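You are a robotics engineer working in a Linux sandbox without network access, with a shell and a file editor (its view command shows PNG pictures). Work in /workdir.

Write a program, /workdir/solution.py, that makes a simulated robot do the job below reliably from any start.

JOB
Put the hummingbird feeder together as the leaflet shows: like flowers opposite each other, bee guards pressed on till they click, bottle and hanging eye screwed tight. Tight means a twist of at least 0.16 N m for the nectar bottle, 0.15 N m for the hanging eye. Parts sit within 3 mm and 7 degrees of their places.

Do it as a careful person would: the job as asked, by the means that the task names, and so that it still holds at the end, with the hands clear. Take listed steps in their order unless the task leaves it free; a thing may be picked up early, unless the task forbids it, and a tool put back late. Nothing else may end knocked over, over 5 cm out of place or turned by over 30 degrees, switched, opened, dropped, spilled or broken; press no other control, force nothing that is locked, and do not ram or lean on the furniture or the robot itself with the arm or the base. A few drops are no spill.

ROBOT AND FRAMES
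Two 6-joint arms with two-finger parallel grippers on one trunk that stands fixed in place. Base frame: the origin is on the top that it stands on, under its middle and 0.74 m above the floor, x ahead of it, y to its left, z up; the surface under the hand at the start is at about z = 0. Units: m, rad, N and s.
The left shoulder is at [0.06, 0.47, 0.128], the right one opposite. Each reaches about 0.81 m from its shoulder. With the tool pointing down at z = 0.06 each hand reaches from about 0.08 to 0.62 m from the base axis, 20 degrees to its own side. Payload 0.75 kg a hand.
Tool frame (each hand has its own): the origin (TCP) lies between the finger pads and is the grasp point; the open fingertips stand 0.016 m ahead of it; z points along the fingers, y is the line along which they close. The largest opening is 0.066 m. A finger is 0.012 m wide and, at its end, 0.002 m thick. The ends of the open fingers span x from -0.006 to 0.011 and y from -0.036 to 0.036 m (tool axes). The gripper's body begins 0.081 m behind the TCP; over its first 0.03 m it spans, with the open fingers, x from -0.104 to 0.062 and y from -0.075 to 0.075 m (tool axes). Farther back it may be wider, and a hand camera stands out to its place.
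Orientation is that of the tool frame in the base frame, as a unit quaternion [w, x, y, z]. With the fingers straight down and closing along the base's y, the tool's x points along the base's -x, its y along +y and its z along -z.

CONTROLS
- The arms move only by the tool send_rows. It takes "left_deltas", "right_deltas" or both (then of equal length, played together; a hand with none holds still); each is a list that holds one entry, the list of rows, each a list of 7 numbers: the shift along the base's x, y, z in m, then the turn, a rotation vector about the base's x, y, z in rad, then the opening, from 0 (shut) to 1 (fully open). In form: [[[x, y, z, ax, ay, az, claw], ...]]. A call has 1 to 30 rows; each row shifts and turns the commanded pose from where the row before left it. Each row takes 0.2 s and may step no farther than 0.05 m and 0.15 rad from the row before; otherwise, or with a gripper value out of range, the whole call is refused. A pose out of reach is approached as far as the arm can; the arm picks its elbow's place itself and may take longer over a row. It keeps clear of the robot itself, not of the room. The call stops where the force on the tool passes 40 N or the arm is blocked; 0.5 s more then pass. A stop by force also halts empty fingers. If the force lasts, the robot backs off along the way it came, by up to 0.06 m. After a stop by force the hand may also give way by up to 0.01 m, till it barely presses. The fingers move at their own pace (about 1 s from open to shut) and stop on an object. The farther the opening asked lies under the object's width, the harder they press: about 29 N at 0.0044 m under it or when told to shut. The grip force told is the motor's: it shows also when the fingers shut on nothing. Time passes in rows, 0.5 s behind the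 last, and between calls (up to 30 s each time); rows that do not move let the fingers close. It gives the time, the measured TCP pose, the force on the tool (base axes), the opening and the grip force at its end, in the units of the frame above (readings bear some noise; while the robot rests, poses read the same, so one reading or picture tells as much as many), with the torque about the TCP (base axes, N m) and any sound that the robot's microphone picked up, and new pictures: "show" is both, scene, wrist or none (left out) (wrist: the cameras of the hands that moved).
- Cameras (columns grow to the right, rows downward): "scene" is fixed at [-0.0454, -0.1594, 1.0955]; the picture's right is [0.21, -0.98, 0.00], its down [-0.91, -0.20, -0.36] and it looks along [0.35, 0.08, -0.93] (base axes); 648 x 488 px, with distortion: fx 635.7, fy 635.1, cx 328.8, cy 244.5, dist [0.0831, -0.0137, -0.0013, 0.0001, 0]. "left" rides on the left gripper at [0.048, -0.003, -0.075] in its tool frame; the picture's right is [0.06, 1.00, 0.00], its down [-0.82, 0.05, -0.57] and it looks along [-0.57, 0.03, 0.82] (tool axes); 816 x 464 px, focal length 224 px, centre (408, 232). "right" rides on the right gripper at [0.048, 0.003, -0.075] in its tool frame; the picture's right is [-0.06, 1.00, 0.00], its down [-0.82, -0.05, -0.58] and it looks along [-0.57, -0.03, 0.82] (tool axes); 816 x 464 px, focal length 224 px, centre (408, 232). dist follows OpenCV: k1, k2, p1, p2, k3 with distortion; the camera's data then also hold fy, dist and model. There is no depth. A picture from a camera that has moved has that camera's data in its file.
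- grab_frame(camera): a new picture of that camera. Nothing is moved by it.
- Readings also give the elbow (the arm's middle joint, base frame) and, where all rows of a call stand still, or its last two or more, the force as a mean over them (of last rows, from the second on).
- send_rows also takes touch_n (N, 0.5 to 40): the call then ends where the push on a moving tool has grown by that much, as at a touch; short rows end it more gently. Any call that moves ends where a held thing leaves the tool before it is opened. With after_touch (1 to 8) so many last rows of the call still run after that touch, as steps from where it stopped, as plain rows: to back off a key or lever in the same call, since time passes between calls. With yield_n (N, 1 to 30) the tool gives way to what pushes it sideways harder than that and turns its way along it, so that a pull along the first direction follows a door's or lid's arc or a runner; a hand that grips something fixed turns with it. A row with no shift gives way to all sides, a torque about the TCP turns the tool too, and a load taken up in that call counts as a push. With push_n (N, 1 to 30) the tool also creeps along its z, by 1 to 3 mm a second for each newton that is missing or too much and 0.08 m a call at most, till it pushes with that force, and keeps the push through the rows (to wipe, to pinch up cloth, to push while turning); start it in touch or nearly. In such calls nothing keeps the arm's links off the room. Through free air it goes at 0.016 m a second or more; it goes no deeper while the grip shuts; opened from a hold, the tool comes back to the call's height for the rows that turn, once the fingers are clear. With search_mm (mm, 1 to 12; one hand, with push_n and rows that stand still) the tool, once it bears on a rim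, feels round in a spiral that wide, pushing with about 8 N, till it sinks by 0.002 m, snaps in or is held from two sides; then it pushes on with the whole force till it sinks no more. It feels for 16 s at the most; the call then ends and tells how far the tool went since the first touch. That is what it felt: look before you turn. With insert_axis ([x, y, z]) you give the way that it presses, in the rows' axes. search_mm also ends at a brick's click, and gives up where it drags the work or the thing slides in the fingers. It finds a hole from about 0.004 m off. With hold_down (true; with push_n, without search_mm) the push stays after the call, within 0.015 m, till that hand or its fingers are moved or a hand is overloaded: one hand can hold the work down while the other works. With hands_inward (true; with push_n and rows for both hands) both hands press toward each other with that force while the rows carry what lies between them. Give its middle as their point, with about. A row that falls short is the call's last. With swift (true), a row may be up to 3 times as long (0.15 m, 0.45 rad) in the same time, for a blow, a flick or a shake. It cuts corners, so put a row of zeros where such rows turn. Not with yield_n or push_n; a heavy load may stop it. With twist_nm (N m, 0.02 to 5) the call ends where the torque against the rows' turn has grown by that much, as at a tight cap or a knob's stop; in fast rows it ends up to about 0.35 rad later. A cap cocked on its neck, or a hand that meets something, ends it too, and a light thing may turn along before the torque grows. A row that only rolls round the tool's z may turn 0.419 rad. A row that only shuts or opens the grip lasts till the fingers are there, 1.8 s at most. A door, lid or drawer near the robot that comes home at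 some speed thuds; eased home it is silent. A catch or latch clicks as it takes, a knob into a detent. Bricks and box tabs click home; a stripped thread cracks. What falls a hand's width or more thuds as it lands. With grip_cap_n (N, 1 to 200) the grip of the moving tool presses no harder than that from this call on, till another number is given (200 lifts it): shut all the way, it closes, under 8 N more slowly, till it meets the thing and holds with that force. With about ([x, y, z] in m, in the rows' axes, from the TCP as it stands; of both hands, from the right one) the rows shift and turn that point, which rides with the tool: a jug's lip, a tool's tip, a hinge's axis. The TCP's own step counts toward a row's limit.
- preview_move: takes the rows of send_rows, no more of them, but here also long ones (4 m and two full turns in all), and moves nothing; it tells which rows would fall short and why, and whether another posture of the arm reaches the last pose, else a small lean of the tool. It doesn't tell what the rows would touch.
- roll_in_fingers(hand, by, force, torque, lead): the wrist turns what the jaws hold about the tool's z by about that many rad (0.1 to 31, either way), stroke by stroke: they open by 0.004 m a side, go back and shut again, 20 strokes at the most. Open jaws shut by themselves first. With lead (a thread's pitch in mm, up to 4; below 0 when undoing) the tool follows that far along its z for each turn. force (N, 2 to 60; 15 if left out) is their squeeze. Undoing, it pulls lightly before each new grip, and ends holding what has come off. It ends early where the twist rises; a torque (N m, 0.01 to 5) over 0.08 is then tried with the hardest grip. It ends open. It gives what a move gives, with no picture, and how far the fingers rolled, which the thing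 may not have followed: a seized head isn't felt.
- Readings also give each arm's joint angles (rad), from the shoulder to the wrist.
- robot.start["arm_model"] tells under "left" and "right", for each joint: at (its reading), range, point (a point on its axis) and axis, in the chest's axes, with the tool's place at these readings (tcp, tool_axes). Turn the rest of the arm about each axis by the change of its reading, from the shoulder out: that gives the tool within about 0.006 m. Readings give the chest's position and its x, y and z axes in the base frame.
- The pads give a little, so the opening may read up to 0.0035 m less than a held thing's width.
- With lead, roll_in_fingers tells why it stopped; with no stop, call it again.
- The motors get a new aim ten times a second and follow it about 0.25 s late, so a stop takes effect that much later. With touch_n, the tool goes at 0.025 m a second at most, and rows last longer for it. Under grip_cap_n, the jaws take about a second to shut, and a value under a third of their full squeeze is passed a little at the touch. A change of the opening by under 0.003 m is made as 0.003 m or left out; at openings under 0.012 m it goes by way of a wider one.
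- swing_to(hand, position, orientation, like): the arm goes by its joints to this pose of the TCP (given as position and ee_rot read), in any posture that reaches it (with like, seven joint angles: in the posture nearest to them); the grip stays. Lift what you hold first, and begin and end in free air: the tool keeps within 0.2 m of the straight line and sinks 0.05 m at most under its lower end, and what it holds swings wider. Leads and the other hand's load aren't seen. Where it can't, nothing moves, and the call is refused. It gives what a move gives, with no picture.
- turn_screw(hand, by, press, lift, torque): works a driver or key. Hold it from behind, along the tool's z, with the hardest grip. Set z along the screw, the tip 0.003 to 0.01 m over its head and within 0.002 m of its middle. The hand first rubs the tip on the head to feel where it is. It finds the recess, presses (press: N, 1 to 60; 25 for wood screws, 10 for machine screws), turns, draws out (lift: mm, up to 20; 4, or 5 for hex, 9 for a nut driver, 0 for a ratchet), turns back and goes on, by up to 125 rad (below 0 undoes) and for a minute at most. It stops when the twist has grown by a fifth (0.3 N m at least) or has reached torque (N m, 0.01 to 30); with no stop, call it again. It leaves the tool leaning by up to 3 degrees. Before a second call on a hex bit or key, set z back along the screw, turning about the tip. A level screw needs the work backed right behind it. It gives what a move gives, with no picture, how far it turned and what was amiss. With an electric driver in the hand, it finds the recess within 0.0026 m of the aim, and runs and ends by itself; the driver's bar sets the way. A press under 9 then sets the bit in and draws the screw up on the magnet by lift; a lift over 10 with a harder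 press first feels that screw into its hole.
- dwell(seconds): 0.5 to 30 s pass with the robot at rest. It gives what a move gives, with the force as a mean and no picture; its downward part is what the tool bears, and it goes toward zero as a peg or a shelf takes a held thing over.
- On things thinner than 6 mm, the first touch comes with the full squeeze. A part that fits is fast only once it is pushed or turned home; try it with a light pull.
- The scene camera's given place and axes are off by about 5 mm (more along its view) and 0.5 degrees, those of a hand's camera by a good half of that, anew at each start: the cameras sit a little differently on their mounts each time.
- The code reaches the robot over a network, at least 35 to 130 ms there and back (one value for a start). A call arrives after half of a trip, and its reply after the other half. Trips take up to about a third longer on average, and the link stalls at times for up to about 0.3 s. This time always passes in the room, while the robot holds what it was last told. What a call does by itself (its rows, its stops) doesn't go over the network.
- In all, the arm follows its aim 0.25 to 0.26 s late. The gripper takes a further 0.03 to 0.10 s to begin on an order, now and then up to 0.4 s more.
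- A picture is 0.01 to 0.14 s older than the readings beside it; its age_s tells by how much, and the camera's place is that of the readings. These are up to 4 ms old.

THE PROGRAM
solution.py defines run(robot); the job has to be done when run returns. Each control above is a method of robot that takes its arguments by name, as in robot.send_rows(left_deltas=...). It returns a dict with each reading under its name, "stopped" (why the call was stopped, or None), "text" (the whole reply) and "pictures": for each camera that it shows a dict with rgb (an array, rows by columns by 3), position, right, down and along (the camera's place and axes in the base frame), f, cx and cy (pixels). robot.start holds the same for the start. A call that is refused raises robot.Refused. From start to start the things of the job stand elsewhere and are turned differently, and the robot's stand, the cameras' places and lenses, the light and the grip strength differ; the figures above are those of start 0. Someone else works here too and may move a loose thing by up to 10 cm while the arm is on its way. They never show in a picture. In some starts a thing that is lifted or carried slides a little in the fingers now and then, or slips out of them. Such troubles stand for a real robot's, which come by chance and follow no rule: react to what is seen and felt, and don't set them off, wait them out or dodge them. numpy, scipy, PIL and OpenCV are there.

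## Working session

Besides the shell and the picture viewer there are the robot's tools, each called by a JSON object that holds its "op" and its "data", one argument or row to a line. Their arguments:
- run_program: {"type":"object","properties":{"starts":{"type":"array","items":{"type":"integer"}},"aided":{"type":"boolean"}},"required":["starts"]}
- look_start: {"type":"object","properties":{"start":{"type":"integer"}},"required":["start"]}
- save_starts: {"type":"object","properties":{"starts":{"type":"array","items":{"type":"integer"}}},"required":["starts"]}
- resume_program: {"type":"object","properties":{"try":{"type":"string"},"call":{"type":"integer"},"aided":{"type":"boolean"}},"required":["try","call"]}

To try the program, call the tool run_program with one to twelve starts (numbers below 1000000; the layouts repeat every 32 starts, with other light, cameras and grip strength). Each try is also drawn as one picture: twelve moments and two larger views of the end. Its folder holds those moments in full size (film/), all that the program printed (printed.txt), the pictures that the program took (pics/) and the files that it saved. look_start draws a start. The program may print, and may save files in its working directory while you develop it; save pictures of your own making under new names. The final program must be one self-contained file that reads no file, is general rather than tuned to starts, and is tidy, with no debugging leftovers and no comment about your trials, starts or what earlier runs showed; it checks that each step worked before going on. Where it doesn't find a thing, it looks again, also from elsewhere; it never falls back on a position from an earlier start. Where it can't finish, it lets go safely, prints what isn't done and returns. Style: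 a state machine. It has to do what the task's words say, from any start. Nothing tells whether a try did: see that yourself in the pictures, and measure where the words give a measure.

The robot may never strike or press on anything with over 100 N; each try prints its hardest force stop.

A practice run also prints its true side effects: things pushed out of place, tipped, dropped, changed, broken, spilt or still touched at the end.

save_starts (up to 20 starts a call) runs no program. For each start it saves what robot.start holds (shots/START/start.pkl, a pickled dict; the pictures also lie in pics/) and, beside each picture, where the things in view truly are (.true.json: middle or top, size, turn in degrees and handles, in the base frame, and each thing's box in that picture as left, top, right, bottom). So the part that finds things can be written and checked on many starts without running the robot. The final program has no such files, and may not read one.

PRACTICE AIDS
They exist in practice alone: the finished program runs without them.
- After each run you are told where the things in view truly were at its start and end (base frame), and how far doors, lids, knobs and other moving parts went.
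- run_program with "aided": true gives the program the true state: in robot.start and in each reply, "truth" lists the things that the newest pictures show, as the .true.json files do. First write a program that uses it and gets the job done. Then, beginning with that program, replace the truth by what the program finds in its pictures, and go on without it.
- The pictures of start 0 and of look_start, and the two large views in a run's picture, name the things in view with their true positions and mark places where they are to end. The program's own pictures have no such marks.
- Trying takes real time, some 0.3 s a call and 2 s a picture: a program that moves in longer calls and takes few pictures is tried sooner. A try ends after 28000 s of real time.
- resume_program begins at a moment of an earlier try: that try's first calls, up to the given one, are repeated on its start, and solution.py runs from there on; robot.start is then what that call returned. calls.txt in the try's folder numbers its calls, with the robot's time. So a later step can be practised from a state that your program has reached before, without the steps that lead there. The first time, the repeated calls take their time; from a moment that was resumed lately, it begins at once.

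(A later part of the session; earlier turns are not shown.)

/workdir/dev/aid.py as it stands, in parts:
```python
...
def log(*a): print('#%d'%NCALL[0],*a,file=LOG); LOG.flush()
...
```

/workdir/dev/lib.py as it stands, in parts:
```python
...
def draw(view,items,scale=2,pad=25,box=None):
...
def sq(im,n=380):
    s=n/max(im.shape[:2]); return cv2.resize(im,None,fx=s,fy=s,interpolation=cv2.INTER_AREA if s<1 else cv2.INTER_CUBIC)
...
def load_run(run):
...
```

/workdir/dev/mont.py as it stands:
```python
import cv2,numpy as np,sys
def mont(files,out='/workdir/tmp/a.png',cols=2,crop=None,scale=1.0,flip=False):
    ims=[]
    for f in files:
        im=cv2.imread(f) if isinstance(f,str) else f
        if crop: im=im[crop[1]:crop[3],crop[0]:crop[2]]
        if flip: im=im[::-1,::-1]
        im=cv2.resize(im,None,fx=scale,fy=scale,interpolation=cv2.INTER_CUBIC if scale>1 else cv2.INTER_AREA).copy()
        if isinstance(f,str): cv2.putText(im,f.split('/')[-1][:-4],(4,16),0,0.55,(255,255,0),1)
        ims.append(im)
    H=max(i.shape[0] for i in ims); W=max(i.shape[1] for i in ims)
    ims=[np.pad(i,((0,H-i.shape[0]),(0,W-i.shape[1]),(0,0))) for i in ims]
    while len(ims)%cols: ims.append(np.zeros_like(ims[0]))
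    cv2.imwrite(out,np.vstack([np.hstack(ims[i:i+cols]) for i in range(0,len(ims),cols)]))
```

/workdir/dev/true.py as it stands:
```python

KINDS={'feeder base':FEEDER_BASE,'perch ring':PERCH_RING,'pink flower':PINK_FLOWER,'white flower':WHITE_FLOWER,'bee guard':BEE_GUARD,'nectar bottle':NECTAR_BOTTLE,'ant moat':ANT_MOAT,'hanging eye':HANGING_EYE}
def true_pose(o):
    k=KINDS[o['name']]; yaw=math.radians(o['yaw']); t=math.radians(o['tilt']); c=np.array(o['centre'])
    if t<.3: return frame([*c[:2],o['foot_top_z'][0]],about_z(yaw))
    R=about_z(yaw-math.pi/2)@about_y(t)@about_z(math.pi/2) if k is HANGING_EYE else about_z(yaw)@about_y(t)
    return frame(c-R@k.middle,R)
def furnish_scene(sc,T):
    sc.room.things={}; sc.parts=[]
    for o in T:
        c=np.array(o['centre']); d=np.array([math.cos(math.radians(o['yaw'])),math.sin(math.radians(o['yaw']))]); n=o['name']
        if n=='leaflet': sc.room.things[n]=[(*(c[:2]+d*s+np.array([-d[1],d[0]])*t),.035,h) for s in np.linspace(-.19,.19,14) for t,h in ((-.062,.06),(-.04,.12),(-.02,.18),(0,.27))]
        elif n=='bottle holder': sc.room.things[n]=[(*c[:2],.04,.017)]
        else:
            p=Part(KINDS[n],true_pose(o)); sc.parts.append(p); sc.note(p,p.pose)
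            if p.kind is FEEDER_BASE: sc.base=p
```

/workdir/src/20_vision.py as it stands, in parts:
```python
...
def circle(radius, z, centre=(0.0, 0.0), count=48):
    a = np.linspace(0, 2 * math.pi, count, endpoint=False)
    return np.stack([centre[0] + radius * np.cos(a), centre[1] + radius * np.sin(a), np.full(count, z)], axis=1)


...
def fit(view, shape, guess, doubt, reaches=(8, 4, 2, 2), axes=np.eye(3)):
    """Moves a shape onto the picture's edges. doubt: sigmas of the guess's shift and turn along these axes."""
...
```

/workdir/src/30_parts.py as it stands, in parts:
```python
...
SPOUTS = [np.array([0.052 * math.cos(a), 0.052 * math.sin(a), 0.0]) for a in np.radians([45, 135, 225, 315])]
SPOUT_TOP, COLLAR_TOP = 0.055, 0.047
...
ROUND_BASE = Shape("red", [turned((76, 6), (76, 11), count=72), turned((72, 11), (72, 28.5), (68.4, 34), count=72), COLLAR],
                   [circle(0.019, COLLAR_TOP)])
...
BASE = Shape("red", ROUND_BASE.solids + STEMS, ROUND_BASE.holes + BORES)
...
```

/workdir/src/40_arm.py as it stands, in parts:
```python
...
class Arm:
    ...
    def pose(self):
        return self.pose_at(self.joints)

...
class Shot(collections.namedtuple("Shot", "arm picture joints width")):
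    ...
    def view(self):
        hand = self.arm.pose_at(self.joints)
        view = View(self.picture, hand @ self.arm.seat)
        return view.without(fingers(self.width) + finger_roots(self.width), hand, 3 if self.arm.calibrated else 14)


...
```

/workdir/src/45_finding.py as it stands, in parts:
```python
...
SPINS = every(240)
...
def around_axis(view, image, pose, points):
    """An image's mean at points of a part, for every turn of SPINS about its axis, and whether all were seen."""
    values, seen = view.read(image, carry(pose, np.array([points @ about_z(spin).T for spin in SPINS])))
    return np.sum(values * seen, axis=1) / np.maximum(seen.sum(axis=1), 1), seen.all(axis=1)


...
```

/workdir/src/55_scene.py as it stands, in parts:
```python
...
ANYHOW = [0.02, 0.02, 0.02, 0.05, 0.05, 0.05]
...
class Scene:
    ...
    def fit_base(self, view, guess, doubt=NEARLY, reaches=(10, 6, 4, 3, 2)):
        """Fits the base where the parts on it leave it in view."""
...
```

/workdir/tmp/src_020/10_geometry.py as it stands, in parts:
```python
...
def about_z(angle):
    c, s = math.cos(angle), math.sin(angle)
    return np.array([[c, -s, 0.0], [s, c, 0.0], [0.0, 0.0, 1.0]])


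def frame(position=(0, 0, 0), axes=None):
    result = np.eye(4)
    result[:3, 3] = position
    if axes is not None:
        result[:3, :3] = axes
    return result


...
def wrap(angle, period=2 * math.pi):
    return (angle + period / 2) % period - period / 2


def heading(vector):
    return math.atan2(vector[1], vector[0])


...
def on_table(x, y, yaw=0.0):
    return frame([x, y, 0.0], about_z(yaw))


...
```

{"op": "run_program", "data": {
  "starts": [1,2,4,5,6,8,9,11,12,14],
  "aided": true
}}

```text
start 1: the program ran to its end; ended at 1121 s after 665 calls; force stops 0; side effects: none; picture: runs/024_start1/film.png
truly, at the start (base frame, m): feeder base middle [0.32, 0.0, 0.028], turned -90.0 degrees; perch ring middle [0.279, 0.307, 0.006], turned 16.0 degrees; white flower middle [0.189, 0.063, 0.006], turned -92.0 degrees; pink flower middle [0.434, -0.003, 0.006], turned -87.0 degrees; white flower middle [0.289, -0.239, 0.006], turned -82.0 degrees; pink flower middle [0.462, -0.368, 0.006], turned 122.0 degrees; ant moat middle [0.391, -0.326, 0.009], turned 92.0 degrees; bee guard middle [0.463, -0.283, 0.007], turned 41.0 degrees; bee guard middle [0.425, -0.055, 0.007], turned -99.0 degrees; bee guard middle [0.164, -0.135, 0.007], turned -56.0 degrees; bee guard middle [0.177, -0.055, 0.007], turned -160.0 degrees; nectar bottle middle [0.155, -0.335, 0.029], turned 155.0 degrees; hanging eye middle [0.346, -0.113, 0.008], turned -90.0 degrees; leaflet middle [0.625, -0.019, 0.133], turned -90.0 degrees; bottle holder middle [0.435, -0.19, 0.009], turned -90.0 degrees
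truly, at the end (base frame, m): feeder base middle [0.304, -0.098, 0.028], turned -66.0 degrees; perch ring middle [0.305, -0.098, 0.018], turned 114.0 degrees; white flower middle [0.286, -0.147, 0.04], turned -29.0 degrees; pink flower middle [0.253, -0.078, 0.04], turned 135.0 degrees; white flower middle [0.323, -0.048, 0.04], turned 46.0 degrees; pink flower middle [0.354, -0.116, 0.04], turned -38.0 degrees; ant moat middle [0.391, -0.326, 0.009], turned 92.0 degrees; bee guard middle [0.353, -0.116, 0.054], turned 21.0 degrees; bee guard middle [0.285, -0.147, 0.054], turned -13.0 degrees; bee guard middle [0.322, -0.048, 0.054], turned 22.0 degrees; bee guard middle [0.254, -0.079, 0.054], turned 0.0 degrees; nectar bottle middle [0.155, -0.335, 0.029], turned 155.0 degrees; hanging eye middle [0.098, -0.087, 0.024], turned -100.0 degrees; bottle holder middle [0.435, -0.19, 0.009], turned -90.0 degrees
RING: the pink flower is not where it was
RING: the pink flower is not where it was
BOTTLE: the right arm was stopped: out of reach
BOTTLE: the right arm was stopped: out of reach
BOTTLE: the right arm was stopped: out of reach
BOTTLE: the right arm was stopped: out of reach
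BOTTLE: the right arm was stopped: out of reach
BOTTLE: the right arm was stopped: out of reach
BOTTLE: the right arm was stopped: out of reach
Not done: bottle, ant moat, hanging eye.

start 2: the program ran to its end; ended at 1690 s after 979 calls; force stops 0; side effects: none; picture: runs/024_start2/film.png
truly, at the start (base frame, m): feeder base middle [0.27, 0.05, 0.028], turned -90.0 degrees; perch ring middle [0.326, 0.274, 0.006], turned -106.0 degrees; white flower middle [0.114, -0.044, 0.006], turned 45.0 degrees; pink flower middle [0.408, -0.349, 0.006], turned -161.0 degrees; white flower middle [0.479, -0.193, 0.006], turned 121.0 degrees; pink flower middle [0.198, -0.214, 0.006], turned -83.0 degrees; ant moat middle [0.14, -0.335, 0.009], turned -67.0 degrees; bee guard middle [0.206, -0.12, 0.007], turned 98.0 degrees; bee guard middle [0.156, -0.165, 0.007], turned -45.0 degrees; bee guard middle [0.249, -0.152, 0.007], turned 45.0 degrees; bee guard middle [0.126, -0.122, 0.007], turned -77.0 degrees; nectar bottle middle [0.352, -0.194, 0.029], turned 135.0 degrees; hanging eye middle [0.397, 0.037, 0.008], turned -154.0 degrees; bottle holder middle [0.385, -0.14, 0.009], turned -90.0 degrees
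truly, at the end (base frame, m): feeder base middle [0.368, -0.415, 0.028], turned 169.0 degrees; perch ring middle [0.369, -0.415, 0.018], turned 81.0 degrees; white flower middle [0.325, -0.446, 0.04], turned -56.0 degrees; pink flower middle [0.338, -0.371, 0.04], turned 83.0 degrees; white flower middle [0.411, -0.385, 0.04], turned 168.0 degrees; pink flower middle [0.398, -0.458, 0.04], turned 70.0 degrees; ant moat middle [0.369, -0.415, 0.165], turned -92.0 degrees; bee guard middle [0.338, -0.371, 0.054], turned -123.0 degrees; bee guard middle [0.412, -0.386, 0.054], turned -5.0 degrees; bee guard middle [0.397, -0.459, 0.054], turned -11.0 degrees; bee guard middle [0.324, -0.445, 0.054], turned 141.0 degrees; nectar bottle middle [0.368, -0.415, 0.105], turned -130.0 degrees; hanging eye middle [0.368, -0.415, 0.19], turned -150.0 degrees; bottle holder middle [0.386, -0.14, 0.009], turned -90.0 degrees
FLOWERS: the fingers do not hold the base rightly
FLOWERS: the white flower has slipped in the fingers
FLOWERS: the white flower has slipped in the fingers
EYE: the hanging eye is not where it was
EYE: the hanging eye is not where it was
EYE: the hanging eye is not where it was
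EYE: the hanging eye is not where it was
The feeder is put together.

start 4: the program ran to its end; ended at 1398 s after 848 calls; force stops 0; side effects: none; picture: runs/024_start4/film.png
truly, at the start (base frame, m): feeder base middle [0.228, -0.002, 0.028], turned 73.0 degrees; perch ring middle [0.238, 0.302, 0.006], turned 68.0 degrees; white flower middle [0.196, -0.173, 0.006], turned -153.0 degrees; pink flower middle [0.62, -0.304, 0.006], turned -9.0 degrees; white flower middle [0.376, -0.049, 0.006], turned -47.0 degrees; pink flower middle [0.403, 0.108, 0.006], turned 132.0 degrees; ant moat middle [0.356, -0.301, 0.009], turned -92.0 degrees; bee guard middle [0.351, -0.121, 0.007], turned -126.0 degrees; bee guard middle [0.436, -0.11, 0.007], turned 51.0 degrees; bee guard middle [0.238, -0.355, 0.007], turned -25.0 degrees; bee guard middle [0.341, -0.36, 0.007], turned 44.0 degrees; nectar bottle middle [0.095, -0.215, 0.029], turned 86.0 degrees; hanging eye middle [0.286, -0.195, 0.008], turned -51.0 degrees; bottle holder middle [0.435, -0.19, 0.009], turned -90.0 degrees
truly, at the end (base frame, m): feeder base middle [0.2, -0.052, 0.028], turned -145.0 degrees; perch ring middle [0.201, -0.052, 0.018], turned 37.0 degrees; white flower middle [0.148, -0.044, 0.04], turned -137.0 degrees; pink flower middle [0.192, -0.104, 0.04], turned -8.0 degrees; white flower middle [0.252, -0.06, 0.04], turned 113.0 degrees; pink flower middle [0.21, 0.001, 0.04], turned -15.0 degrees; ant moat middle [0.2, -0.052, 0.165], turned -99.0 degrees; bee guard middle [0.192, -0.104, 0.054], turned 130.0 degrees; bee guard middle [0.253, -0.061, 0.054], turned -141.0 degrees; bee guard middle [0.209, 0.0, 0.054], turned 20.0 degrees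; bee guard middle [0.148, -0.043, 0.054], turned -172.0 degrees; nectar bottle middle [0.2, -0.052, 0.105], turned 170.0 degrees; hanging eye middle [0.2, -0.052, 0.19], turned 54.0 degrees; bottle holder middle [0.435, -0.19, 0.009], turned -90.0 degrees
RING: the base is not where it was
While putting the perch ring back: the left arm was stopped: stopped in row 1 (left hand): the held thing left the tool; the commanded pose is now the measured one
FLOWERS: the left arm was stopped: stopped in row 5 (left hand): the held thing left the tool; the commanded pose is now the measured one
FLOWERS: the pink flower does not sit on its place
EYE: the bottle's stud is not where it was
The feeder is put together.

start 5: the program ran to its end; ended at 1105 s after 703 calls; force stops 0; side effects: none; picture: runs/024_start5/film.png
truly, at the start (base frame, m): feeder base middle [0.312, 0.069, 0.028], turned -89.0 degrees; perch ring middle [0.36, 0.307, 0.006], turned -23.0 degrees; white flower middle [0.162, 0.05, 0.006], turned -71.0 degrees; pink flower middle [0.146, -0.084, 0.006], turned 121.0 degrees; white flower middle [0.409, -0.054, 0.006], turned 84.0 degrees; pink flower middle [0.199, -0.196, 0.006], turned -92.0 degrees; ant moat middle [0.391, -0.383, 0.009], turned 145.0 degrees; bee guard middle [0.252, -0.035, 0.007], turned -17.0 degrees; bee guard middle [0.383, -0.287, 0.007], turned -38.0 degrees; bee guard middle [0.513, -0.224, 0.007], turned -16.0 degrees; bee guard middle [0.325, -0.04, 0.007], turned 34.0 degrees; nectar bottle middle [0.277, -0.1, 0.029], turned -180.0 degrees; hanging eye middle [0.45, 0.047, 0.008], turned 139.0 degrees; bottle holder middle [0.435, -0.14, 0.009], turned -90.0 degrees; leaflet middle [0.631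, 0.03, 0.133], turned -89.0 degrees
truly, at the end (base frame, m): feeder base middle [0.462, -0.398, 0.028], turned -120.0 degrees; perch ring middle [0.462, -0.398, 0.018], turned -119.0 degrees; white flower middle [0.448, -0.347, 0.04], turned 93.0 degrees; pink flower middle [0.41, -0.412, 0.04], turned 177.0 degrees; white flower middle [0.475, -0.449, 0.04], turned -168.0 degrees; pink flower middle [0.514, -0.384, 0.04], turned -10.0 degrees; ant moat middle [0.462, -0.398, 0.165], turned -17.0 degrees; bee guard middle [0.448, -0.347, 0.054], turned 6.0 degrees; bee guard middle [0.513, -0.384, 0.054], turned -22.0 degrees; bee guard middle [0.476, -0.45, 0.054], turned 7.0 degrees; bee guard middle [0.411, -0.413, 0.054], turned -136.0 degrees; nectar bottle middle [0.462, -0.398, 0.105], turned -53.0 degrees; hanging eye middle [0.462, -0.398, 0.19], turned 158.0 degrees; bottle holder middle [0.435, -0.14, 0.009], turned -90.0 degrees
EYE: the fingers do not hold the hanging eye rightly
The feeder is put together.

start 6: the program ran to its end; ended at 981 s after 567 calls; force stops 0; side effects: none; picture: runs/024_start6/film.png
truly, at the start (base frame, m): feeder base middle [0.243, -0.053, 0.028], turned 110.0 degrees; perch ring middle [0.374, 0.291, 0.006], turned -71.0 degrees; white flower middle [0.449, -0.088, 0.006], turned -32.0 degrees; pink flower middle [0.256, -0.358, 0.006], turned 165.0 degrees; white flower middle [0.434, -0.325, 0.006], turned 63.0 degrees; pink flower middle [0.258, -0.468, 0.006], turned -93.0 degrees; ant moat middle [0.436, -0.434, 0.009], turned -65.0 degrees; bee guard middle [0.262, -0.413, 0.007], turned -156.0 degrees; bee guard middle [0.5, -0.158, 0.007], turned 90.0 degrees; bee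 guard middle [0.208, -0.365, 0.007], turned -41.0 degrees; bee guard middle [0.153, -0.241, 0.007], turned 84.0 degrees; nectar bottle middle [0.279, -0.231, 0.029], turned -30.0 degrees; hanging eye middle [0.415, 0.079, 0.008], turned 36.0 degrees; bottle holder middle [0.435, -0.24, 0.009], turned -90.0 degrees
truly, at the end (base frame, m): feeder base middle [0.242, -0.062, 0.028], turned 106.0 degrees; perch ring middle [0.243, -0.061, 0.018], turned -163.0 degrees; white flower middle [0.289, -0.088, 0.04], turned 19.0 degrees; pink flower middle [0.217, -0.109, 0.04], turned -36.0 degrees; white flower middle [0.196, -0.035, 0.04], turned 59.0 degrees; pink flower middle [0.269, -0.016, 0.04], turned -27.0 degrees; ant moat middle [0.242, -0.063, 0.165], turned -123.0 degrees; bee guard middle [0.288, -0.087, 0.054], turned 158.0 degrees; bee guard middle [0.216, -0.108, 0.054], turned 110.0 degrees; bee guard middle [0.196, -0.036, 0.054], turned 83.0 degrees; bee guard middle [0.268, -0.015, 0.054], turned 85.0 degrees; nectar bottle middle [0.242, -0.062, 0.105], turned 11.0 degrees; hanging eye middle [0.242, -0.062, 0.19], turned -101.0 degrees; bottle holder middle [0.435, -0.24, 0.009], turned -90.0 degrees
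The feeder is put together.

start 8: the program ran to its end; ended at 1056 s after 642 calls; force stops 0; side effects: none; picture: runs/024_start8/film.png
truly, at the start (base frame, m): feeder base middle [0.332, -0.009, 0.028], turned -89.0 degrees; perch ring middle [0.396, 0.254, 0.006], turned 173.0 degrees; white flower middle [0.481, 0.021, 0.006], turned -32.0 degrees; pink flower middle [0.273, -0.218, 0.006], turned -69.0 degrees; white flower middle [0.142, -0.057, 0.006], turned -27.0 degrees; pink flower middle [0.39, -0.401, 0.006], turned -174.0 degrees; ant moat middle [0.285, -0.389, 0.009], turned -4.0 degrees; bee guard middle [0.18, 0.017, 0.007], turned 90.0 degrees; bee guard middle [0.122, -0.11, 0.007], turned -179.0 degrees; bee guard middle [0.252, -0.277, 0.007], turned 19.0 degrees; bee guard middle [0.474, -0.352, 0.007], turned -34.0 degrees; nectar bottle middle [0.499, -0.264, 0.029], turned -152.0 degrees; hanging eye middle [0.452, -0.079, 0.008], turned -51.0 degrees; bottle holder middle [0.435, -0.19, 0.009], turned -90.0 degrees
truly, at the end (base frame, m): feeder base middle [0.277, -0.099, 0.028], turned 101.0 degrees; perch ring middle [0.278, -0.099, 0.018], turned -32.0 degrees; white flower middle [0.306, -0.054, 0.04], turned 165.0 degrees; pink flower middle [0.322, -0.129, 0.04], turned -91.0 degrees; white flower middle [0.248, -0.142, 0.04], turned 75.0 degrees; pink flower middle [0.233, -0.069, 0.04], turned -160.0 degrees; ant moat middle [0.277, -0.099, 0.165], turned -154.0 degrees; bee guard middle [0.307, -0.054, 0.054], turned 177.0 degrees; bee guard middle [0.321, -0.128, 0.054], turned 152.0 degrees; bee guard middle [0.248, -0.143, 0.054], turned -104.0 degrees; bee guard middle [0.233,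 -0.069, 0.054], turned 27.0 degrees; nectar bottle middle [0.277, -0.099, 0.105], turned -149.0 degrees; hanging eye middle [0.277, -0.099, 0.19], turned -33.0 degrees; bottle holder middle [0.435, -0.19, 0.009], turned -90.0 degrees
FLOWERS: the pink flower is not where it was
The feeder is put together.

start 9: the program ran to its end; ended at 587 s after 296 calls; force stops 0; side effects: none; picture: runs/024_start9/film.png
truly, at the start (base frame, m): feeder base middle [0.214, -0.017, 0.028], turned -103.0 degrees; perch ring middle [0.312, 0.245, 0.006], turned -77.0 degrees; white flower middle [0.573, -0.254, 0.006], turned -49.0 degrees; pink flower middle [0.273, -0.401, 0.006], turned 13.0 degrees; white flower middle [0.226, -0.292, 0.006], turned -110.0 degrees; pink flower middle [0.181, -0.208, 0.006], turned 174.0 degrees; ant moat middle [0.443, -0.289, 0.009], turned -85.0 degrees; bee guard middle [0.455, 0.087, 0.007], turned -90.0 degrees; bee guard middle [0.349, -0.017, 0.007], turned -93.0 degrees; bee guard middle [0.373, -0.389, 0.007], turned 60.0 degrees; bee guard middle [0.227, -0.362, 0.007], turned -12.0 degrees; nectar bottle middle [0.429, -0.119, 0.029], turned -31.0 degrees; hanging eye middle [0.348, 0.047, 0.008], turned 171.0 degrees; bottle holder middle [0.435, -0.19, 0.009], turned -90.0 degrees
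truly, at the end (base frame, m): feeder base middle [0.113, 0.099, 0.028], turned -36.0 degrees; perch ring middle [0.107, 0.098, 0.028], turned -93.0 degrees; white flower middle [0.573, -0.254, 0.006], turned -49.0 degrees; pink flower middle [0.273, -0.401, 0.006], turned 13.0 degrees; white flower middle [0.226, -0.292, 0.006], turned -110.0 degrees; pink flower middle [0.181, -0.208, 0.006], turned 174.0 degrees; ant moat middle [0.443, -0.289, 0.009], turned -85.0 degrees; bee guard middle [0.455, 0.087, 0.007], turned -90.0 degrees; bee guard middle [0.349, -0.017, 0.007], turned -93.0 degrees; bee guard middle [0.373, -0.389, 0.007], turned 60.0 degrees; bee guard middle [0.227, -0.362, 0.007], turned -12.0 degrees; nectar bottle middle [0.429, -0.119, 0.029], turned -31.0 degrees; hanging eye middle [0.348, 0.047, 0.008], turned 171.0 degrees; bottle holder middle [0.435, -0.19, 0.009], turned -90.0 degrees
RING: the perch ring does not sit on its place
RING: the right arm cannot reach [0.126 0.1   0.125]
RING: the right arm cannot reach [0.125 0.1   0.125]
RING: the right arm cannot reach [0.125 0.1   0.125]
RING: the right arm cannot reach [0.125 0.1   0.125]
RING: the right arm cannot reach [0.125 0.1   0.125]
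RING: the right arm cannot reach [0.125 0.1   0.125]
Not done: perch ring, bottle, ant moat, pink flower, white flower, bee guard, hanging eye.

start 11: the program ran to its end; ended at 1026 s after 627 calls; force stops 1, the hardest at 40 N; side effects: none; picture: runs/024_start11/film.png
truly, at the start (base frame, m): feeder base middle [0.196, -0.032, 0.028], turned -87.0 degrees; perch ring middle [0.221, 0.224, 0.006], turned 54.0 degrees; white flower middle [0.371, 0.031, 0.006], turned -47.0 degrees; pink flower middle [0.406, 0.172, 0.006], turned 144.0 degrees; white flower middle [0.256, -0.449, 0.006], turned 151.0 degrees; pink flower middle [0.497, -0.35, 0.006], turned -92.0 degrees; ant moat middle [0.352, -0.334, 0.009], turned 87.0 degrees; bee guard middle [0.344, -0.517, 0.007], turned -166.0 degrees; bee guard middle [0.423, -0.113, 0.007], turned 72.0 degrees; bee guard middle [0.151, -0.277, 0.007], turned -46.0 degrees; bee guard middle [0.188, -0.212, 0.007], turned -172.0 degrees; nectar bottle middle [0.274, -0.283, 0.029], turned -86.0 degrees; hanging eye middle [0.352, -0.095, 0.008], turned -153.0 degrees; bottle holder middle [0.385, -0.24, 0.009], turned -90.0 degrees; leaflet middle [0.569, -0.05, 0.133], turned -90.0 degrees
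truly, at the end (base frame, m): feeder base middle [0.191, -0.041, 0.028], turned -110.0 degrees; perch ring middle [0.191, -0.04, 0.018], turned -109.0 degrees; white flower middle [0.143, -0.065, 0.04], turned -122.0 degrees; pink flower middle [0.214, -0.089, 0.04], turned -8.0 degrees; white flower middle [0.237, -0.019, 0.04], turned -175.0 degrees; pink flower middle [0.168, 0.007, 0.04], turned 143.0 degrees; ant moat middle [0.191, -0.042, 0.165], turned -80.0 degrees; bee guard middle [0.239, -0.019, 0.054], turned -145.0 degrees; bee guard middle [0.143, -0.064, 0.054], turned 80.0 degrees; bee guard middle [0.213, -0.09, 0.054], turned 175.0 degrees; bee guard middle [0.169, 0.007, 0.054], turned -53.0 degrees; nectar bottle middle [0.191, -0.041, 0.105], turned 6.0 degrees; hanging eye middle [0.191, -0.041, 0.19], turned 59.0 degrees; bottle holder middle [0.385, -0.24, 0.009], turned -90.0 degrees
The feeder is put together.

start 12: the program ran to its end; ended at 899 s after 555 calls; force stops 1, the hardest at 40 N; side effects: none; picture: runs/024_start12/film.png
truly, at the start (base frame, m): feeder base middle [0.232, 0.013, 0.028], turned 57.0 degrees; perch ring middle [0.353, 0.331, 0.006], turned -106.0 degrees; white flower middle [0.041, -0.119, 0.006], turned 162.0 degrees; pink flower middle [0.408, 0.006, 0.006], turned 17.0 degrees; white flower middle [0.429, -0.373, 0.006], turned 126.0 degrees; pink flower middle [0.214, -0.13, 0.006], turned 16.0 degrees; ant moat middle [0.089, -0.333, 0.009], turned -91.0 degrees; bee guard middle [0.434, -0.311, 0.007], turned 111.0 degrees; bee guard middle [0.459, 0.014, 0.007], turned 60.0 degrees; bee guard middle [0.23, -0.35, 0.007], turned 123.0 degrees; bee guard middle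 [0.408, -0.112, 0.007], turned 18.0 degrees; nectar bottle middle [0.318, -0.263, 0.029], turned -21.0 degrees; hanging eye middle [0.436, 0.105, 0.008], turned -25.0 degrees; bottle holder middle [0.435, -0.19, 0.009], turned -90.0 degrees; leaflet middle [0.636, -0.005, 0.133], turned -90.0 degrees
truly, at the end (base frame, m): feeder base middle [0.214, -0.08, 0.028], turned 51.0 degrees; perch ring middle [0.214, -0.079, 0.018], turned -40.0 degrees; white flower middle [0.219, -0.132, 0.04], turned 120.0 degrees; pink flower middle [0.266, -0.074, 0.04], turned 171.0 degrees; white flower middle [0.208, -0.026, 0.04], turned 78.0 degrees; pink flower middle [0.161, -0.084, 0.04], turned 96.0 degrees; ant moat middle [0.213, -0.079, 0.165], turned 25.0 degrees; bee guard middle [0.208, -0.027, 0.054], turned -151.0 degrees; bee guard middle [0.219, -0.132, 0.054], turned 121.0 degrees; bee guard middle [0.266, -0.074, 0.054], turned 104.0 degrees; bee guard middle [0.161, -0.085, 0.054], turned -64.0 degrees; nectar bottle middle [0.214, -0.08, 0.105], turned 19.0 degrees; hanging eye middle [0.214, -0.08, 0.19], turned 3.0 degrees; bottle holder middle [0.435, -0.19, 0.009], turned -90.0 degrees
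The feeder is put together.

start 14: the program ran to its end; ended at 1092 s after 677 calls; force stops 0; side effects: none; picture: runs/024_start14/film.png
truly, at the start (base frame, m): feeder base middle [0.33, 0.065, 0.028], turned -2.0 degrees; perch ring middle [0.329, 0.309, 0.006], turned -22.0 degrees; white flower middle [0.17, 0.038, 0.006], turned -27.0 degrees; pink flower middle [0.123, -0.262, 0.006], turned 129.0 degrees; white flower middle [0.229, -0.072, 0.006], turned 1.0 degrees; pink flower middle [0.243, -0.192, 0.006], turned 26.0 degrees; ant moat middle [0.514, -0.302, 0.009], turned 101.0 degrees; bee guard middle [0.434, -0.302, 0.007], turned -172.0 degrees; bee guard middle [0.158, -0.162, 0.007], turned -145.0 degrees; bee guard middle [0.111, -0.203, 0.007], turned -115.0 degrees; bee guard middle [0.571, -0.349, 0.007], turned -86.0 degrees; nectar bottle middle [0.383, -0.469, 0.029], turned 76.0 degrees; hanging eye middle [0.452, -0.045, 0.008], turned 159.0 degrees; leaflet middle [0.619, 0.0, 0.133], turned -90.0 degrees; bottle holder middle [0.435, -0.19, 0.009], turned -90.0 degrees
truly, at the end (base frame, m): feeder base middle [0.283, -0.228, 0.028], turned 106.0 degrees; perch ring middle [0.282, -0.229, 0.018], turned -163.0 degrees; white flower middle [0.308, -0.183, 0.04], turned -176.0 degrees; pink flower middle [0.236, -0.203, 0.04], turned -154.0 degrees; white flower middle [0.257, -0.275, 0.04], turned 148.0 degrees; pink flower middle [0.329, -0.254, 0.04], turned -166.0 degrees; ant moat middle [0.284, -0.228, 0.165], turned 113.0 degrees; bee guard middle [0.309, -0.182, 0.054], turned -108.0 degrees; bee guard middle [0.258, -0.275, 0.054], turned 102.0 degrees; bee guard middle [0.237, -0.203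, 0.054], turned -37.0 degrees; bee guard middle [0.33, -0.254, 0.054], turned 63.0 degrees; nectar bottle middle [0.283, -0.228, 0.105], turned 103.0 degrees; hanging eye middle [0.283, -0.228, 0.19], turned -70.0 degrees; bottle holder middle [0.435, -0.19, 0.009], turned -90.0 degrees
EYE: the hanging eye is not where it was
EYE: the bottle's stud is not where it was
The feeder is put together.
```

```bash
cd /workdir; for s in 1; do grep -v "fit \|bear\|settled\|   down" runs/024_start$s/log.txt | cut -c1-220 | awk 'NR<30 || /BOTTLE|bottle|TROUBLE|!/' | head -70; done
```

```text
#65 base [302.4   5.2] -23 T(320 0 z0 yaw-90 tilt0) [np.float64(44.3), np.float64(60.8)]
#65 survey bas(300 -8) per(273 299) bot(149 -335 lying) ant(382 -318) pin(456 -358) pin(413 -15) whi(175 60) whi(279 -235) bee(162 -55) bee(152 -136) bee(455 -274) bee(401 -68) han(334 -106 lying)
#65 TAKE pink flower right score 3.8 [413.5 -15.4] -> [ 170. -225.   -0.] tilts 0 0
#68 TROUBLE the pink flower is not where it was
#97 survey bas(301 5) per(274 299) bot(148 -336 lying) ant(381 -318) pin(455 -358) pin(413 -15) whi(174 59) whi(279 -234) bee(454 -274) bee(162 -55) bee(152 -135) bee(408 -47) han(333 -106 lying)
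#97 TAKE pink flower right score 3.2 [413.3 -15. ] -> [ 230. -150.   -0.] tilts 0 0
#99 TROUBLE the pink flower is not where it was
#128 survey bas(300 -12) per(274 299) bot(149 -336 lying) ant(382 -318) pin(414 5) pin(456 -358) whi(174 59) whi(279 -234) bee(161 -56) bee(152 -134) bee(410 -46) bee(453 -272) han(331 -107 lying)
#128 TAKE pink flower right score 3.4 [414.7   5.2] -> [ 170. -225.   -0.] tilts 12 12
#130   seen [415.    7.1] T(434 -3 z0 yaw-87 tilt0)
#132   seen [415.3   7.4] T(434 -3 z0 yaw-87 tilt0)
#138   held [ 2.4 -0.7  2.3] w 0.0339 22.8 T(434 -5 z12 yaw-88 tilt1)
#142   let go [ 169.4 -224.     0.5] [-2.  -5.5 10.2]
#145   seen [ 169.1 -224. ] T(179 -224 z0 yaw62 tilt0)
#145 TAKE base left score 2.7 [300.7 -12. ] -> [335.  75.   0.] tilts 0 0
#148   seen [301.7  -8.2] T(320 0 z0 yaw-90 tilt0)
#150   seen [301.5  -9. ] T(320 0 z0 yaw-90 tilt0)
#156   held [-1.1 -0.3  2.2] w 0.0483 32.8 T(322 -3 z19 yaw-90 tilt0)
#160   let go [334.6  75.9   0.2] [ 4.9 -8.2  2.5]
#163   seen [334.5  75.7] T(349 86 z0 yaw-60 tilt0)
#163 TAKE perch ring left score 4.0 [274.1 299.2] -> [334.5  75.7  29.5] tilts 0 0
#166   seen [273.3 301.2] T(279 307 z0 yaw16 tilt0)
#168   seen [273.5 302. ] T(279 307 z0 yaw16 tilt0)
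#174   held [ 0.2 -1.  -1.1] w 0.0032 33.6 T(281 306 z25 yaw16 tilt0)
#184   let go [333.1  76.9  30.6] [ 3.  -1.7  4.6]
#188   ON perch ring T(350 84 z12 yaw120 tilt0) T(350 85 z0 yaw-59 tilt0)
#188 TAKE hanging eye right score 4.0 [ 331.8 -107.4] -> [ 80.  -90.    0.2] tilts 39 65
#191   seen [ 334.2 -106.4] T(346 -113 z-9 yaw-90 tilt104)
#193   seen [ 334.1 -106. ] T(346 -113 z-9 yaw-90 tilt104)
#339    ! heard: snap
#366    ! heard: snap
#395    ! heard: snap
#424    ! heard: snap
#426 TAKE bottle right score 3.3 [ 149.5 -336.6] -> [ 245. -285.    0.] tilts 25 65
#432    ! right hand out of reach, approached as far as the arm can: row 3 (row 3: the arm would meet the robot's body; short by 0.003 m and 0.0 rad)
#432 TROUBLE the right arm was stopped: out of reach
#463 TAKE bottle right score 3.4 [ 149.3 -335. ] -> [ 110. -210.    0.] tilts 25 65
#471    ! right hand out of reach, approached as far as the arm can: row 6 (row 6: the arm would meet the robot's body; short by 0.004 m and 0.0 rad)
#471 TROUBLE the right arm was stopped: out of reach
#502 TAKE bottle right score 3.0 [ 148.2 -337. ] -> [ 245. -285.    0.] tilts 15 75
#508    ! right hand out of reach, approached as far as the arm can: row 2 (row 2: the arm would meet the robot's body; short by 0.004 m and 0.0 rad)
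#508 TROUBLE the right arm was stopped: out of reach
#539 TAKE bottle right score 3.2 [ 148.8 -335.1] -> [ 140. -210.    0.] tilts 10 80
#545    ! right hand out of reach, approached as far as the arm can: row 3 (row 3: the arm would meet the robot's body; short by 0.004 m and 0.0 rad)
#545 TROUBLE the right arm was stopped: out of reach
#576 TAKE bottle right score 3.4 [ 149.2 -335.5] -> [ 140. -210.    0.] tilts 25 65
#583    ! right hand out of reach, approached as far as the arm can: row 6 (row 6: the arm would meet the robot's body; short by 0.004 m and 0.0 rad)
#583 TROUBLE the right arm was stopped: out of reach
#614 TAKE bottle right score 3.4 [ 149.  -335.9] -> [ 245. -285.    0.] tilts 25 65
#621    ! right hand out of reach, approached as far as the arm can: row 4 (row 4: the arm would meet the robot's body; short by 0.004 m and 0.0 rad)
#621 TROUBLE the right arm was stopped: out of reach
#652 TAKE bottle right score 3.3 [ 149.  -336.5] -> [ 245. -285.    0.] tilts 25 65
#659    ! right hand out of reach, approached as far as the arm can: row 4 (row 4: the arm would meet the robot's body; short by 0.004 m and 0.0 rad)
#659 TROUBLE the right arm was stopped: out of reach
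```

```bash
cd /workdir; grep -h "calibrated\| base \[" runs/024_start*/log.txt | cut -c1-170 | sed 's/np.float64//g'; sed -n 1,66p runs/024_start1/texts.txt | grep -c grab; ls runs/024_start1/pics | sed -n 1,70p | tr '\n' ' '
```

```text
#45 calibrated left 8 misfit 1.03 [  0.    2.4   3.5 -18.7 -11.2 -56.8  -2.3   1.1   1.6  -0.2  10.2   0.8]
#62 calibrated right 8 misfit 0.97 [  0.    8.3  -6.  -75.5  13.6 -18.1  -4.9   2.3   6.6   0.2  11.1  -0.7]
#65 base [302.4   5.2] -23 T(320 0 z0 yaw-90 tilt0) [(44.3), (60.8)]
#45 calibrated left 8 misfit 0.82 [  0.   -1.5   1.5  62.8 -23.8  26.7   4.5   3.3  -3.3   2.    0.4  -1.3]
#62 calibrated right 8 misfit 1.17 [ -0.    0.7   6.5 -34.8  37.  -22.3  -5.7  -3.7   6.3   5.4   2.7   0. ]
#65 base [195.  -36.2] 2 T(196 -32 z0 yaw-87 tilt0) [(-10.3), (-7.2)]
#45 calibrated left 8 misfit 0.79 [ -0.   12.8  -7.5 -41.6  -3.7  50.7  -1.4   0.5   2.5  -3.    2.6  -1.2]
#62 calibrated right 8 misfit 0.62 [-0.  -1.9  0.2 -7.4 -3.2  0.7 -3.7  0.  -1.1  1.5  8.  -0.1]
#65 base [230.8  12.5] -32 T(232 13 z0 yaw57 tilt0) [(18.7), (7.0)]
#45 calibrated left 8 misfit 1.00 [  0.   -1.8  -0.5  58.6  -5.9 -77.4  -1.   -0.8   3.9  -3.3   4.    1.6]
#62 calibrated right 8 misfit 3.03 [ -0.    6.4 -12.9 -16.1 -31.3   9.2  -0.9   0.9  -2.5   1.9  -0.7  -0. ]
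#65 base [336.1  65.6] -2 T(330 65 z0 yaw-2 tilt0) [(-30.2), (11.4)]
#45 calibrated left 7 misfit 1.90 [ -0.    3.8   2.4 -83.2 -21.4  90.9  -1.9   0.6  -0.1   1.5  -3.2  -1.6]
#62 calibrated right 7 misfit 0.90 [ -0.    0.4   8.6 -32.  -23.9 -24.6   2.   -0.1  -1.2  -3.9   7.6  -0.6]
#65 base [251.8  56.7] -17 T(270 50 z0 yaw-90 tilt0) [(77.0), (52.0)]
#45 calibrated left 7 misfit 3.04 [ -0.    1.9   6.2 -53.7 -13.2  52.8  -0.4   1.2  -0.3   2.6  -3.   -1.3]
#62 calibrated right 8 misfit 1.30 [ -0.    7.6   4.9 -51.    7.2 -18.1   1.4   1.8   0.9  -5.2   2.   -1. ]
#65 base [254.8  81.9] -16 T(260 84 z0 yaw74 tilt0) [(33.5), (21.2)]
#45 calibrated left 8 misfit 1.30 [-0.  -0.6 -4.9 29.8  3.5 10.2  1.1  0.2 -1.7  1.8 -0.7 -0.2]
#62 calibrated right 8 misfit 1.15 [  0.    7.4   0.5 -36.9  -7.9 -10.1  -3.8  -1.1   2.5   3.    6.3   0.1]
#65 base [313.   67.5] 1 T(312 69 z0 yaw-89 tilt0) [(-9.2), (9.9)]
#45 calibrated left 8 misfit 1.01 [  0.    3.1   7.   -1.1  12.9 -46.9   2.7   0.2   2.5  -6.3   3.3   1. ]
#62 calibrated right 8 misfit 1.16 [ -0.    1.1   2.8   1.9 -13.8  33.6   1.9   0.2  -2.1  -0.5  -0.2   0.7]
#65 base [243.6 -52.2] 21 T(243 -53 z0 yaw110 tilt0) [(-8.7), (2.8)]
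#45 calibrated left 8 misfit 0.76 [ -0.    0.8   0.8  38.7   5.4 -43.9   2.1  -0.2  -3.2  -5.1   0.7   1.1]
#62 calibrated right 8 misfit 1.16 [  0.    5.8  -6.7 -30.  -25.3  -3.4  -0.7  -2.    3.5   0.6   5.6   0.5]
#65 base [335.9  -8. ] 1 T(332 -9 z0 yaw-89 tilt0) [(-23.7), (15.8)]
#45 calibrated left 8 misfit 0.91 [  0.    0.2  -8.6  48.  -15.3 -69.    5.4   0.6  -4.5   0.3  -4.3   1.4]
#62 calibrated right 8 misfit 0.92 [ -0.   -4.1  -1.4  47.   -4.9 -22.9  -0.8   1.8  -1.1 -10.6   4.7  -1. ]
#65 base [222.9 -17.5] -14 T(214 -17 z0 yaw-103 tilt0) [(-20.6), (-31.9)]
29
000_left.json 000_left.png 000_right.json 000_right.png 000_scene.json 000_scene.png 006_left.json 006_left.png 008_left.json 008_left.png 010_left.json 010_left.png 013_left.json 013_left.png 015_left.json 015_left.png 018_left.json 018_left.png 022_right.json 022_right.png 025_right.json 025_right.png 027_right.json 027_right.png 029_right.json 029_right.png 032_right.json 032_right.png 034_right.json 034_right.png 039_left.json 039_left.png 041_left.json 041_left.png 044_left.json 044_left.png 046_left.json 046_left.png 049_left.json 049_left.png 051_left.json 051_left.png 054_left.json 054_left.png 056_left.json 056_left.png 061_right.json 061_right.png 063_right.json 063_right.png 066_right.json 066_right.png 068_right.json 068_right.png 071_right.json 071_right.png 073_right.json 073_right.png 076_right.json 076_right.png 078_right.json 078_right.png 082_left.json 082_left.png 086_right.json 086_right.png 094_left.json 094_left.png 096_left.json 096_left.png 
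```

```bash
cd /workdir; sed -n 40,90p dev/lib.py; cat dev/g.py
```

```text
            A=np.linalg.inv(Jp.T@(Jp*w[:,None])+np.diag(1/np.square(doubt))); Bm=J.T@(Jp*w[:,None])
            H+=J.T@(J*w[:,None])-Bm@A@Bm.T; g+=J.T@(w*o)-Bm@A@(Jp.T@(w*o))
        d=np.linalg.solve(H+np.eye(len(free))/sig**2,g+np.array([s0[n]-s[n] for n in free])/sig**2)
        for nm,x in zip(free,d): s[nm]+=x
    sd=np.sqrt(np.diag(np.linalg.inv(H+np.eye(len(free))/sig**2)))
    print({n:'%.2f+-%.2f'%(s[n],e) for n,e in zip(free,sd)})
    return s
exec(open('/workdir/dev/true.py').read())
class FakeRobot:
    def __init__(s,k): s.start=pickle.load(open(f'/workdir/shots/{k}/start.pkl','rb'))
def true_things(k):
    T=[]
    for c in ('scene','left','right'):
        for o in json.load(open(f'/workdir/shots/{k}/pics/000_{c}.true.json'))['things']:
            if not any(p['name']==o['name'] and p['centre']==o['centre'] for p in T): T.append(o)
    return T
def offline(k):
    sc=Scene(FakeRobot(k)); furnish_scene(sc,true_things(k)); return sc,Handling(sc)
from PIL import Image
def load_run(run):
    k=int(run.split('start')[1])%32; d=pickle.load(open(f'/workdir/runs/{run}/rec.pkl','rb')); sc=Scene(FakeRobot(k))
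    for a in sc.arms:
        if a.side in d['CAL']: a.zero,a.seat=d['CAL'][a.side]; a.calibrated=True
    names=sorted((f for f in glob.glob(f'/workdir/runs/{run}/pics/*.png') if not f.split('/')[-1].startswith('000')),key=lambda f:int(f.split('/')[-1].split('_')[0]))
    files=dict(zip(sorted(d['SHOTS']),names)); assert len(names)==len(d['SHOTS']),(len(names),len(d['SHOTS']))
    def shot(n):
        s=d['SHOTS'][n]; return Shot(sc.left if s['side']=='left' else sc.right,dict(rgb=np.array(Image.open(files[n]).convert('RGB')),f=s['f'],cx=s['cx'],cy=s['cy']),s['q'],s['w'])
    return sc,d,shot
# g.py run box scale cols n:name:idx ... raw picture crops with the recorded fits
from lib import *
run,box,sc_,cols=sys.argv[1],eval(sys.argv[2]),float(sys.argv[3]),int(sys.argv[4]); sc,d,shot=load_run(run); ims=[]
for n in map(int,sys.argv[5:]):
    v=shot(n).view(); im=np.clip(v.rgb,0,255).astype(np.uint8)[box[1]:box[3],box[0]:box[2],::-1]
    im=cv2.resize(im,None,fx=sc_,fy=sc_,interpolation=cv2.INTER_CUBIC if sc_>1 else cv2.INTER_AREA); cv2.putText(im,str(n),(3,16),0,.6,(255,255,0),2); ims.append(im)
mont(ims,cols=cols)
```

```bash
cd /workdir/dev; export OMP_NUM_THREADS=1; cat > cb.py <<'E'
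from lib import *
ims=[]
for run in sys.argv[1:]:
    sc,d,shot=load_run(run); ns=[n for n in sorted(d['SHOTS']) if 28<n<64]
    o=[o for o in d['SHOTS'][ns[0]]['truth'] if o['name']=='feeder base'][0]
    for n in ns:
        s=shot(n); s.arm.zero[0]=0; v=s.view(); P=on_table(*o['centre'][:2],math.radians(o['yaw']))
        r=fit(v,ROUND_BASE,P,ANYHOW,(25,16,10,6,4)); light=np.log(v.rgb.max(axis=-1)+15); scores=0
        for spout in SPOUTS:
            (bore, seen), (rim, whole) = (around_axis(v, light, r.pose, circle(q, SPOUT_TOP, spout, 8)) for q in (0.0006, 0.003))
            scores = scores+ np.clip(rim - bore, -0.1, 0.6) * seen * whole
        k=np.argmax(scores[:60]); out=[]
        for sp in (0,-.4,.4):
            f=sc.fit_base(v,r.pose@frame(axes=about_z(sp)),ANYHOW,(6,4,3,2)); out.append('%.2f/%d yaw%d'%(f.agreement,f.points,math.degrees(wrap(heading(f.pose[:3,0])-math.radians(o['yaw']),math.pi/2))))
        print(run,n,s.arm.side,'best spin %.0f score %.2f'%(math.degrees(wrap(SPINS[k],math.pi/2)),scores[k]),'at0 %.2f'%scores[[0,1,2,-1,-2]].max(),out)
        if n%4==1: ims.append(sq(draw(v,[(BASE,r.pose)],2,10),400))
mont(ims,cols=4)
E
timeout 500 python3 cb.py 024_start1 024_start2
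```

```text
024_start1 31 left best spin 0 score 1.01 at0 1.01 ['0.97/322 yaw0', '0.87/322 yaw-22', '0.86/319 yaw23']
024_start1 33 left best spin 0 score 1.27 at0 1.27 ['0.92/260 yaw0', '0.79/258 yaw-20', '0.79/257 yaw23']
024_start1 35 left best spin 0 score 1.73 at0 1.73 ['0.92/248 yaw0', '0.79/245 yaw-22', '0.76/251 yaw21']
024_start1 37 left best spin -2 score 1.23 at0 1.23 ['0.91/262 yaw0', '0.80/260 yaw-23', '0.79/258 yaw23']
024_start1 39 left best spin 0 score 0.64 at0 0.64 ['0.80/256 yaw0', '0.71/256 yaw-24', '0.73/261 yaw23']
024_start1 41 left best spin -2 score 1.32 at0 1.32 ['0.96/328 yaw0', '0.86/330 yaw-22', '0.85/340 yaw23']
024_start1 43 left best spin 0 score 0.46 at0 0.46 ['0.86/237 yaw-1', '0.78/237 yaw-25', '0.79/245 yaw22']
024_start1 45 left best spin 0 score 1.23 at0 1.23 ['0.95/333 yaw0', '0.87/330 yaw-23', '0.87/329 yaw22']
024_start1 48 right best spin -2 score 1.30 at0 1.30 ['0.96/339 yaw-1', '0.86/339 yaw-18', '0.86/343 yaw23']
024_start1 50 right best spin -2 score 0.96 at0 0.96 ['0.90/235 yaw-1', '0.75/238 yaw-23', '0.72/236 yaw22']
024_start1 52 right best spin -2 score 1.42 at0 1.42 ['0.97/276 yaw-1', '0.87/278 yaw-22', '0.86/281 yaw23']
024_start1 54 right best spin -2 score 1.68 at0 1.68 ['0.92/243 yaw-1', '0.75/244 yaw-21', '0.75/239 yaw24']
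024_start1 56 right best spin 0 score 1.54 at0 1.54 ['0.99/254 yaw0', '0.81/264 yaw-21', '0.82/254 yaw21']
024_start1 58 right best spin 0 score 1.53 at0 1.53 ['0.92/313 yaw-1', '0.84/307 yaw-24', '0.84/308 yaw22']
024_start1 60 right best spin -2 score 1.61 at0 1.61 ['0.89/263 yaw-1', '0.75/263 yaw-24', '0.78/259 yaw22']
024_start1 62 right best spin 42 score 0.50 at0 0.06 ['0.40/264 yaw0', '0.42/264 yaw-18', '0.42/269 yaw22']
024_start2 31 left best spin 2 score 0.63 at0 0.63 ['0.86/297 yaw2', '0.77/302 yaw-22', '0.81/288 yaw23']
024_start2 33 left best spin 3 score 1.48 at0 1.48 ['0.95/201 yaw2', '0.79/187 yaw-24', '0.76/189 yaw25']
024_start2 35 left best spin 2 score 1.17 at0 1.17 ['0.97/223 yaw1', '0.80/239 yaw-23', '0.82/233 yaw23']
024_start2 37 left best spin 2 score 0.95 at0 0.95 ['0.80/239 yaw1', '0.75/233 yaw-22', '0.72/238 yaw22']
024_start2 39 left best spin 2 score 0.38 at0 0.38 ['0.64/259 yaw1', '0.56/257 yaw-23', '0.58/255 yaw22']
024_start2 41 left best spin 6 score 0.37 at0 0.31 ['0.47/304 yaw0', '0.46/309 yaw-22', '0.44/309 yaw23']
024_start2 43 left best spin 2 score 1.06 at0 1.06 ['0.96/306 yaw1', '0.84/310 yaw-23', '0.84/304 yaw22']
024_start2 45 left best spin 7 score 0.62 at0 0.14 ['0.64/284 yaw1', '0.61/280 yaw-22', '0.62/284 yaw23']
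024_start2 48 right best spin 0 score 1.99 at0 1.99 ['0.91/280 yaw0', '0.83/276 yaw-22', '0.83/276 yaw21']
024_start2 50 right best spin 0 score 1.34 at0 1.34 ['0.92/281 yaw0', '0.78/279 yaw-22', '0.80/281 yaw22']
024_start2 52 right best spin 0 score 0.42 at0 0.42 ['0.77/238 yaw0', '0.72/241 yaw-22', '0.70/244 yaw22']
024_start2 54 right best spin 2 score 0.78 at0 0.78 ['0.92/226 yaw1', '0.76/233 yaw-22', '0.78/240 yaw22']
024_start2 56 right best spin 0 score 1.03 at0 1.03 ['0.95/255 yaw0', '0.86/258 yaw-22', '0.83/263 yaw23']
024_start2 58 right best spin 2 score 1.10 at0 1.10 ['0.75/256 yaw0', '0.67/261 yaw-24', '0.68/258 yaw18']
024_start2 60 right best spin -15 score 0.32 at0 0.23 ['0.51/260 yaw1', '0.44/264 yaw-23', '0.49/254 yaw22']
024_start2 62 right best spin -20 score 0.48 at0 0.48 ['0.69/292 yaw0', '0.66/293 yaw-20', '0.65/289 yaw22']
```

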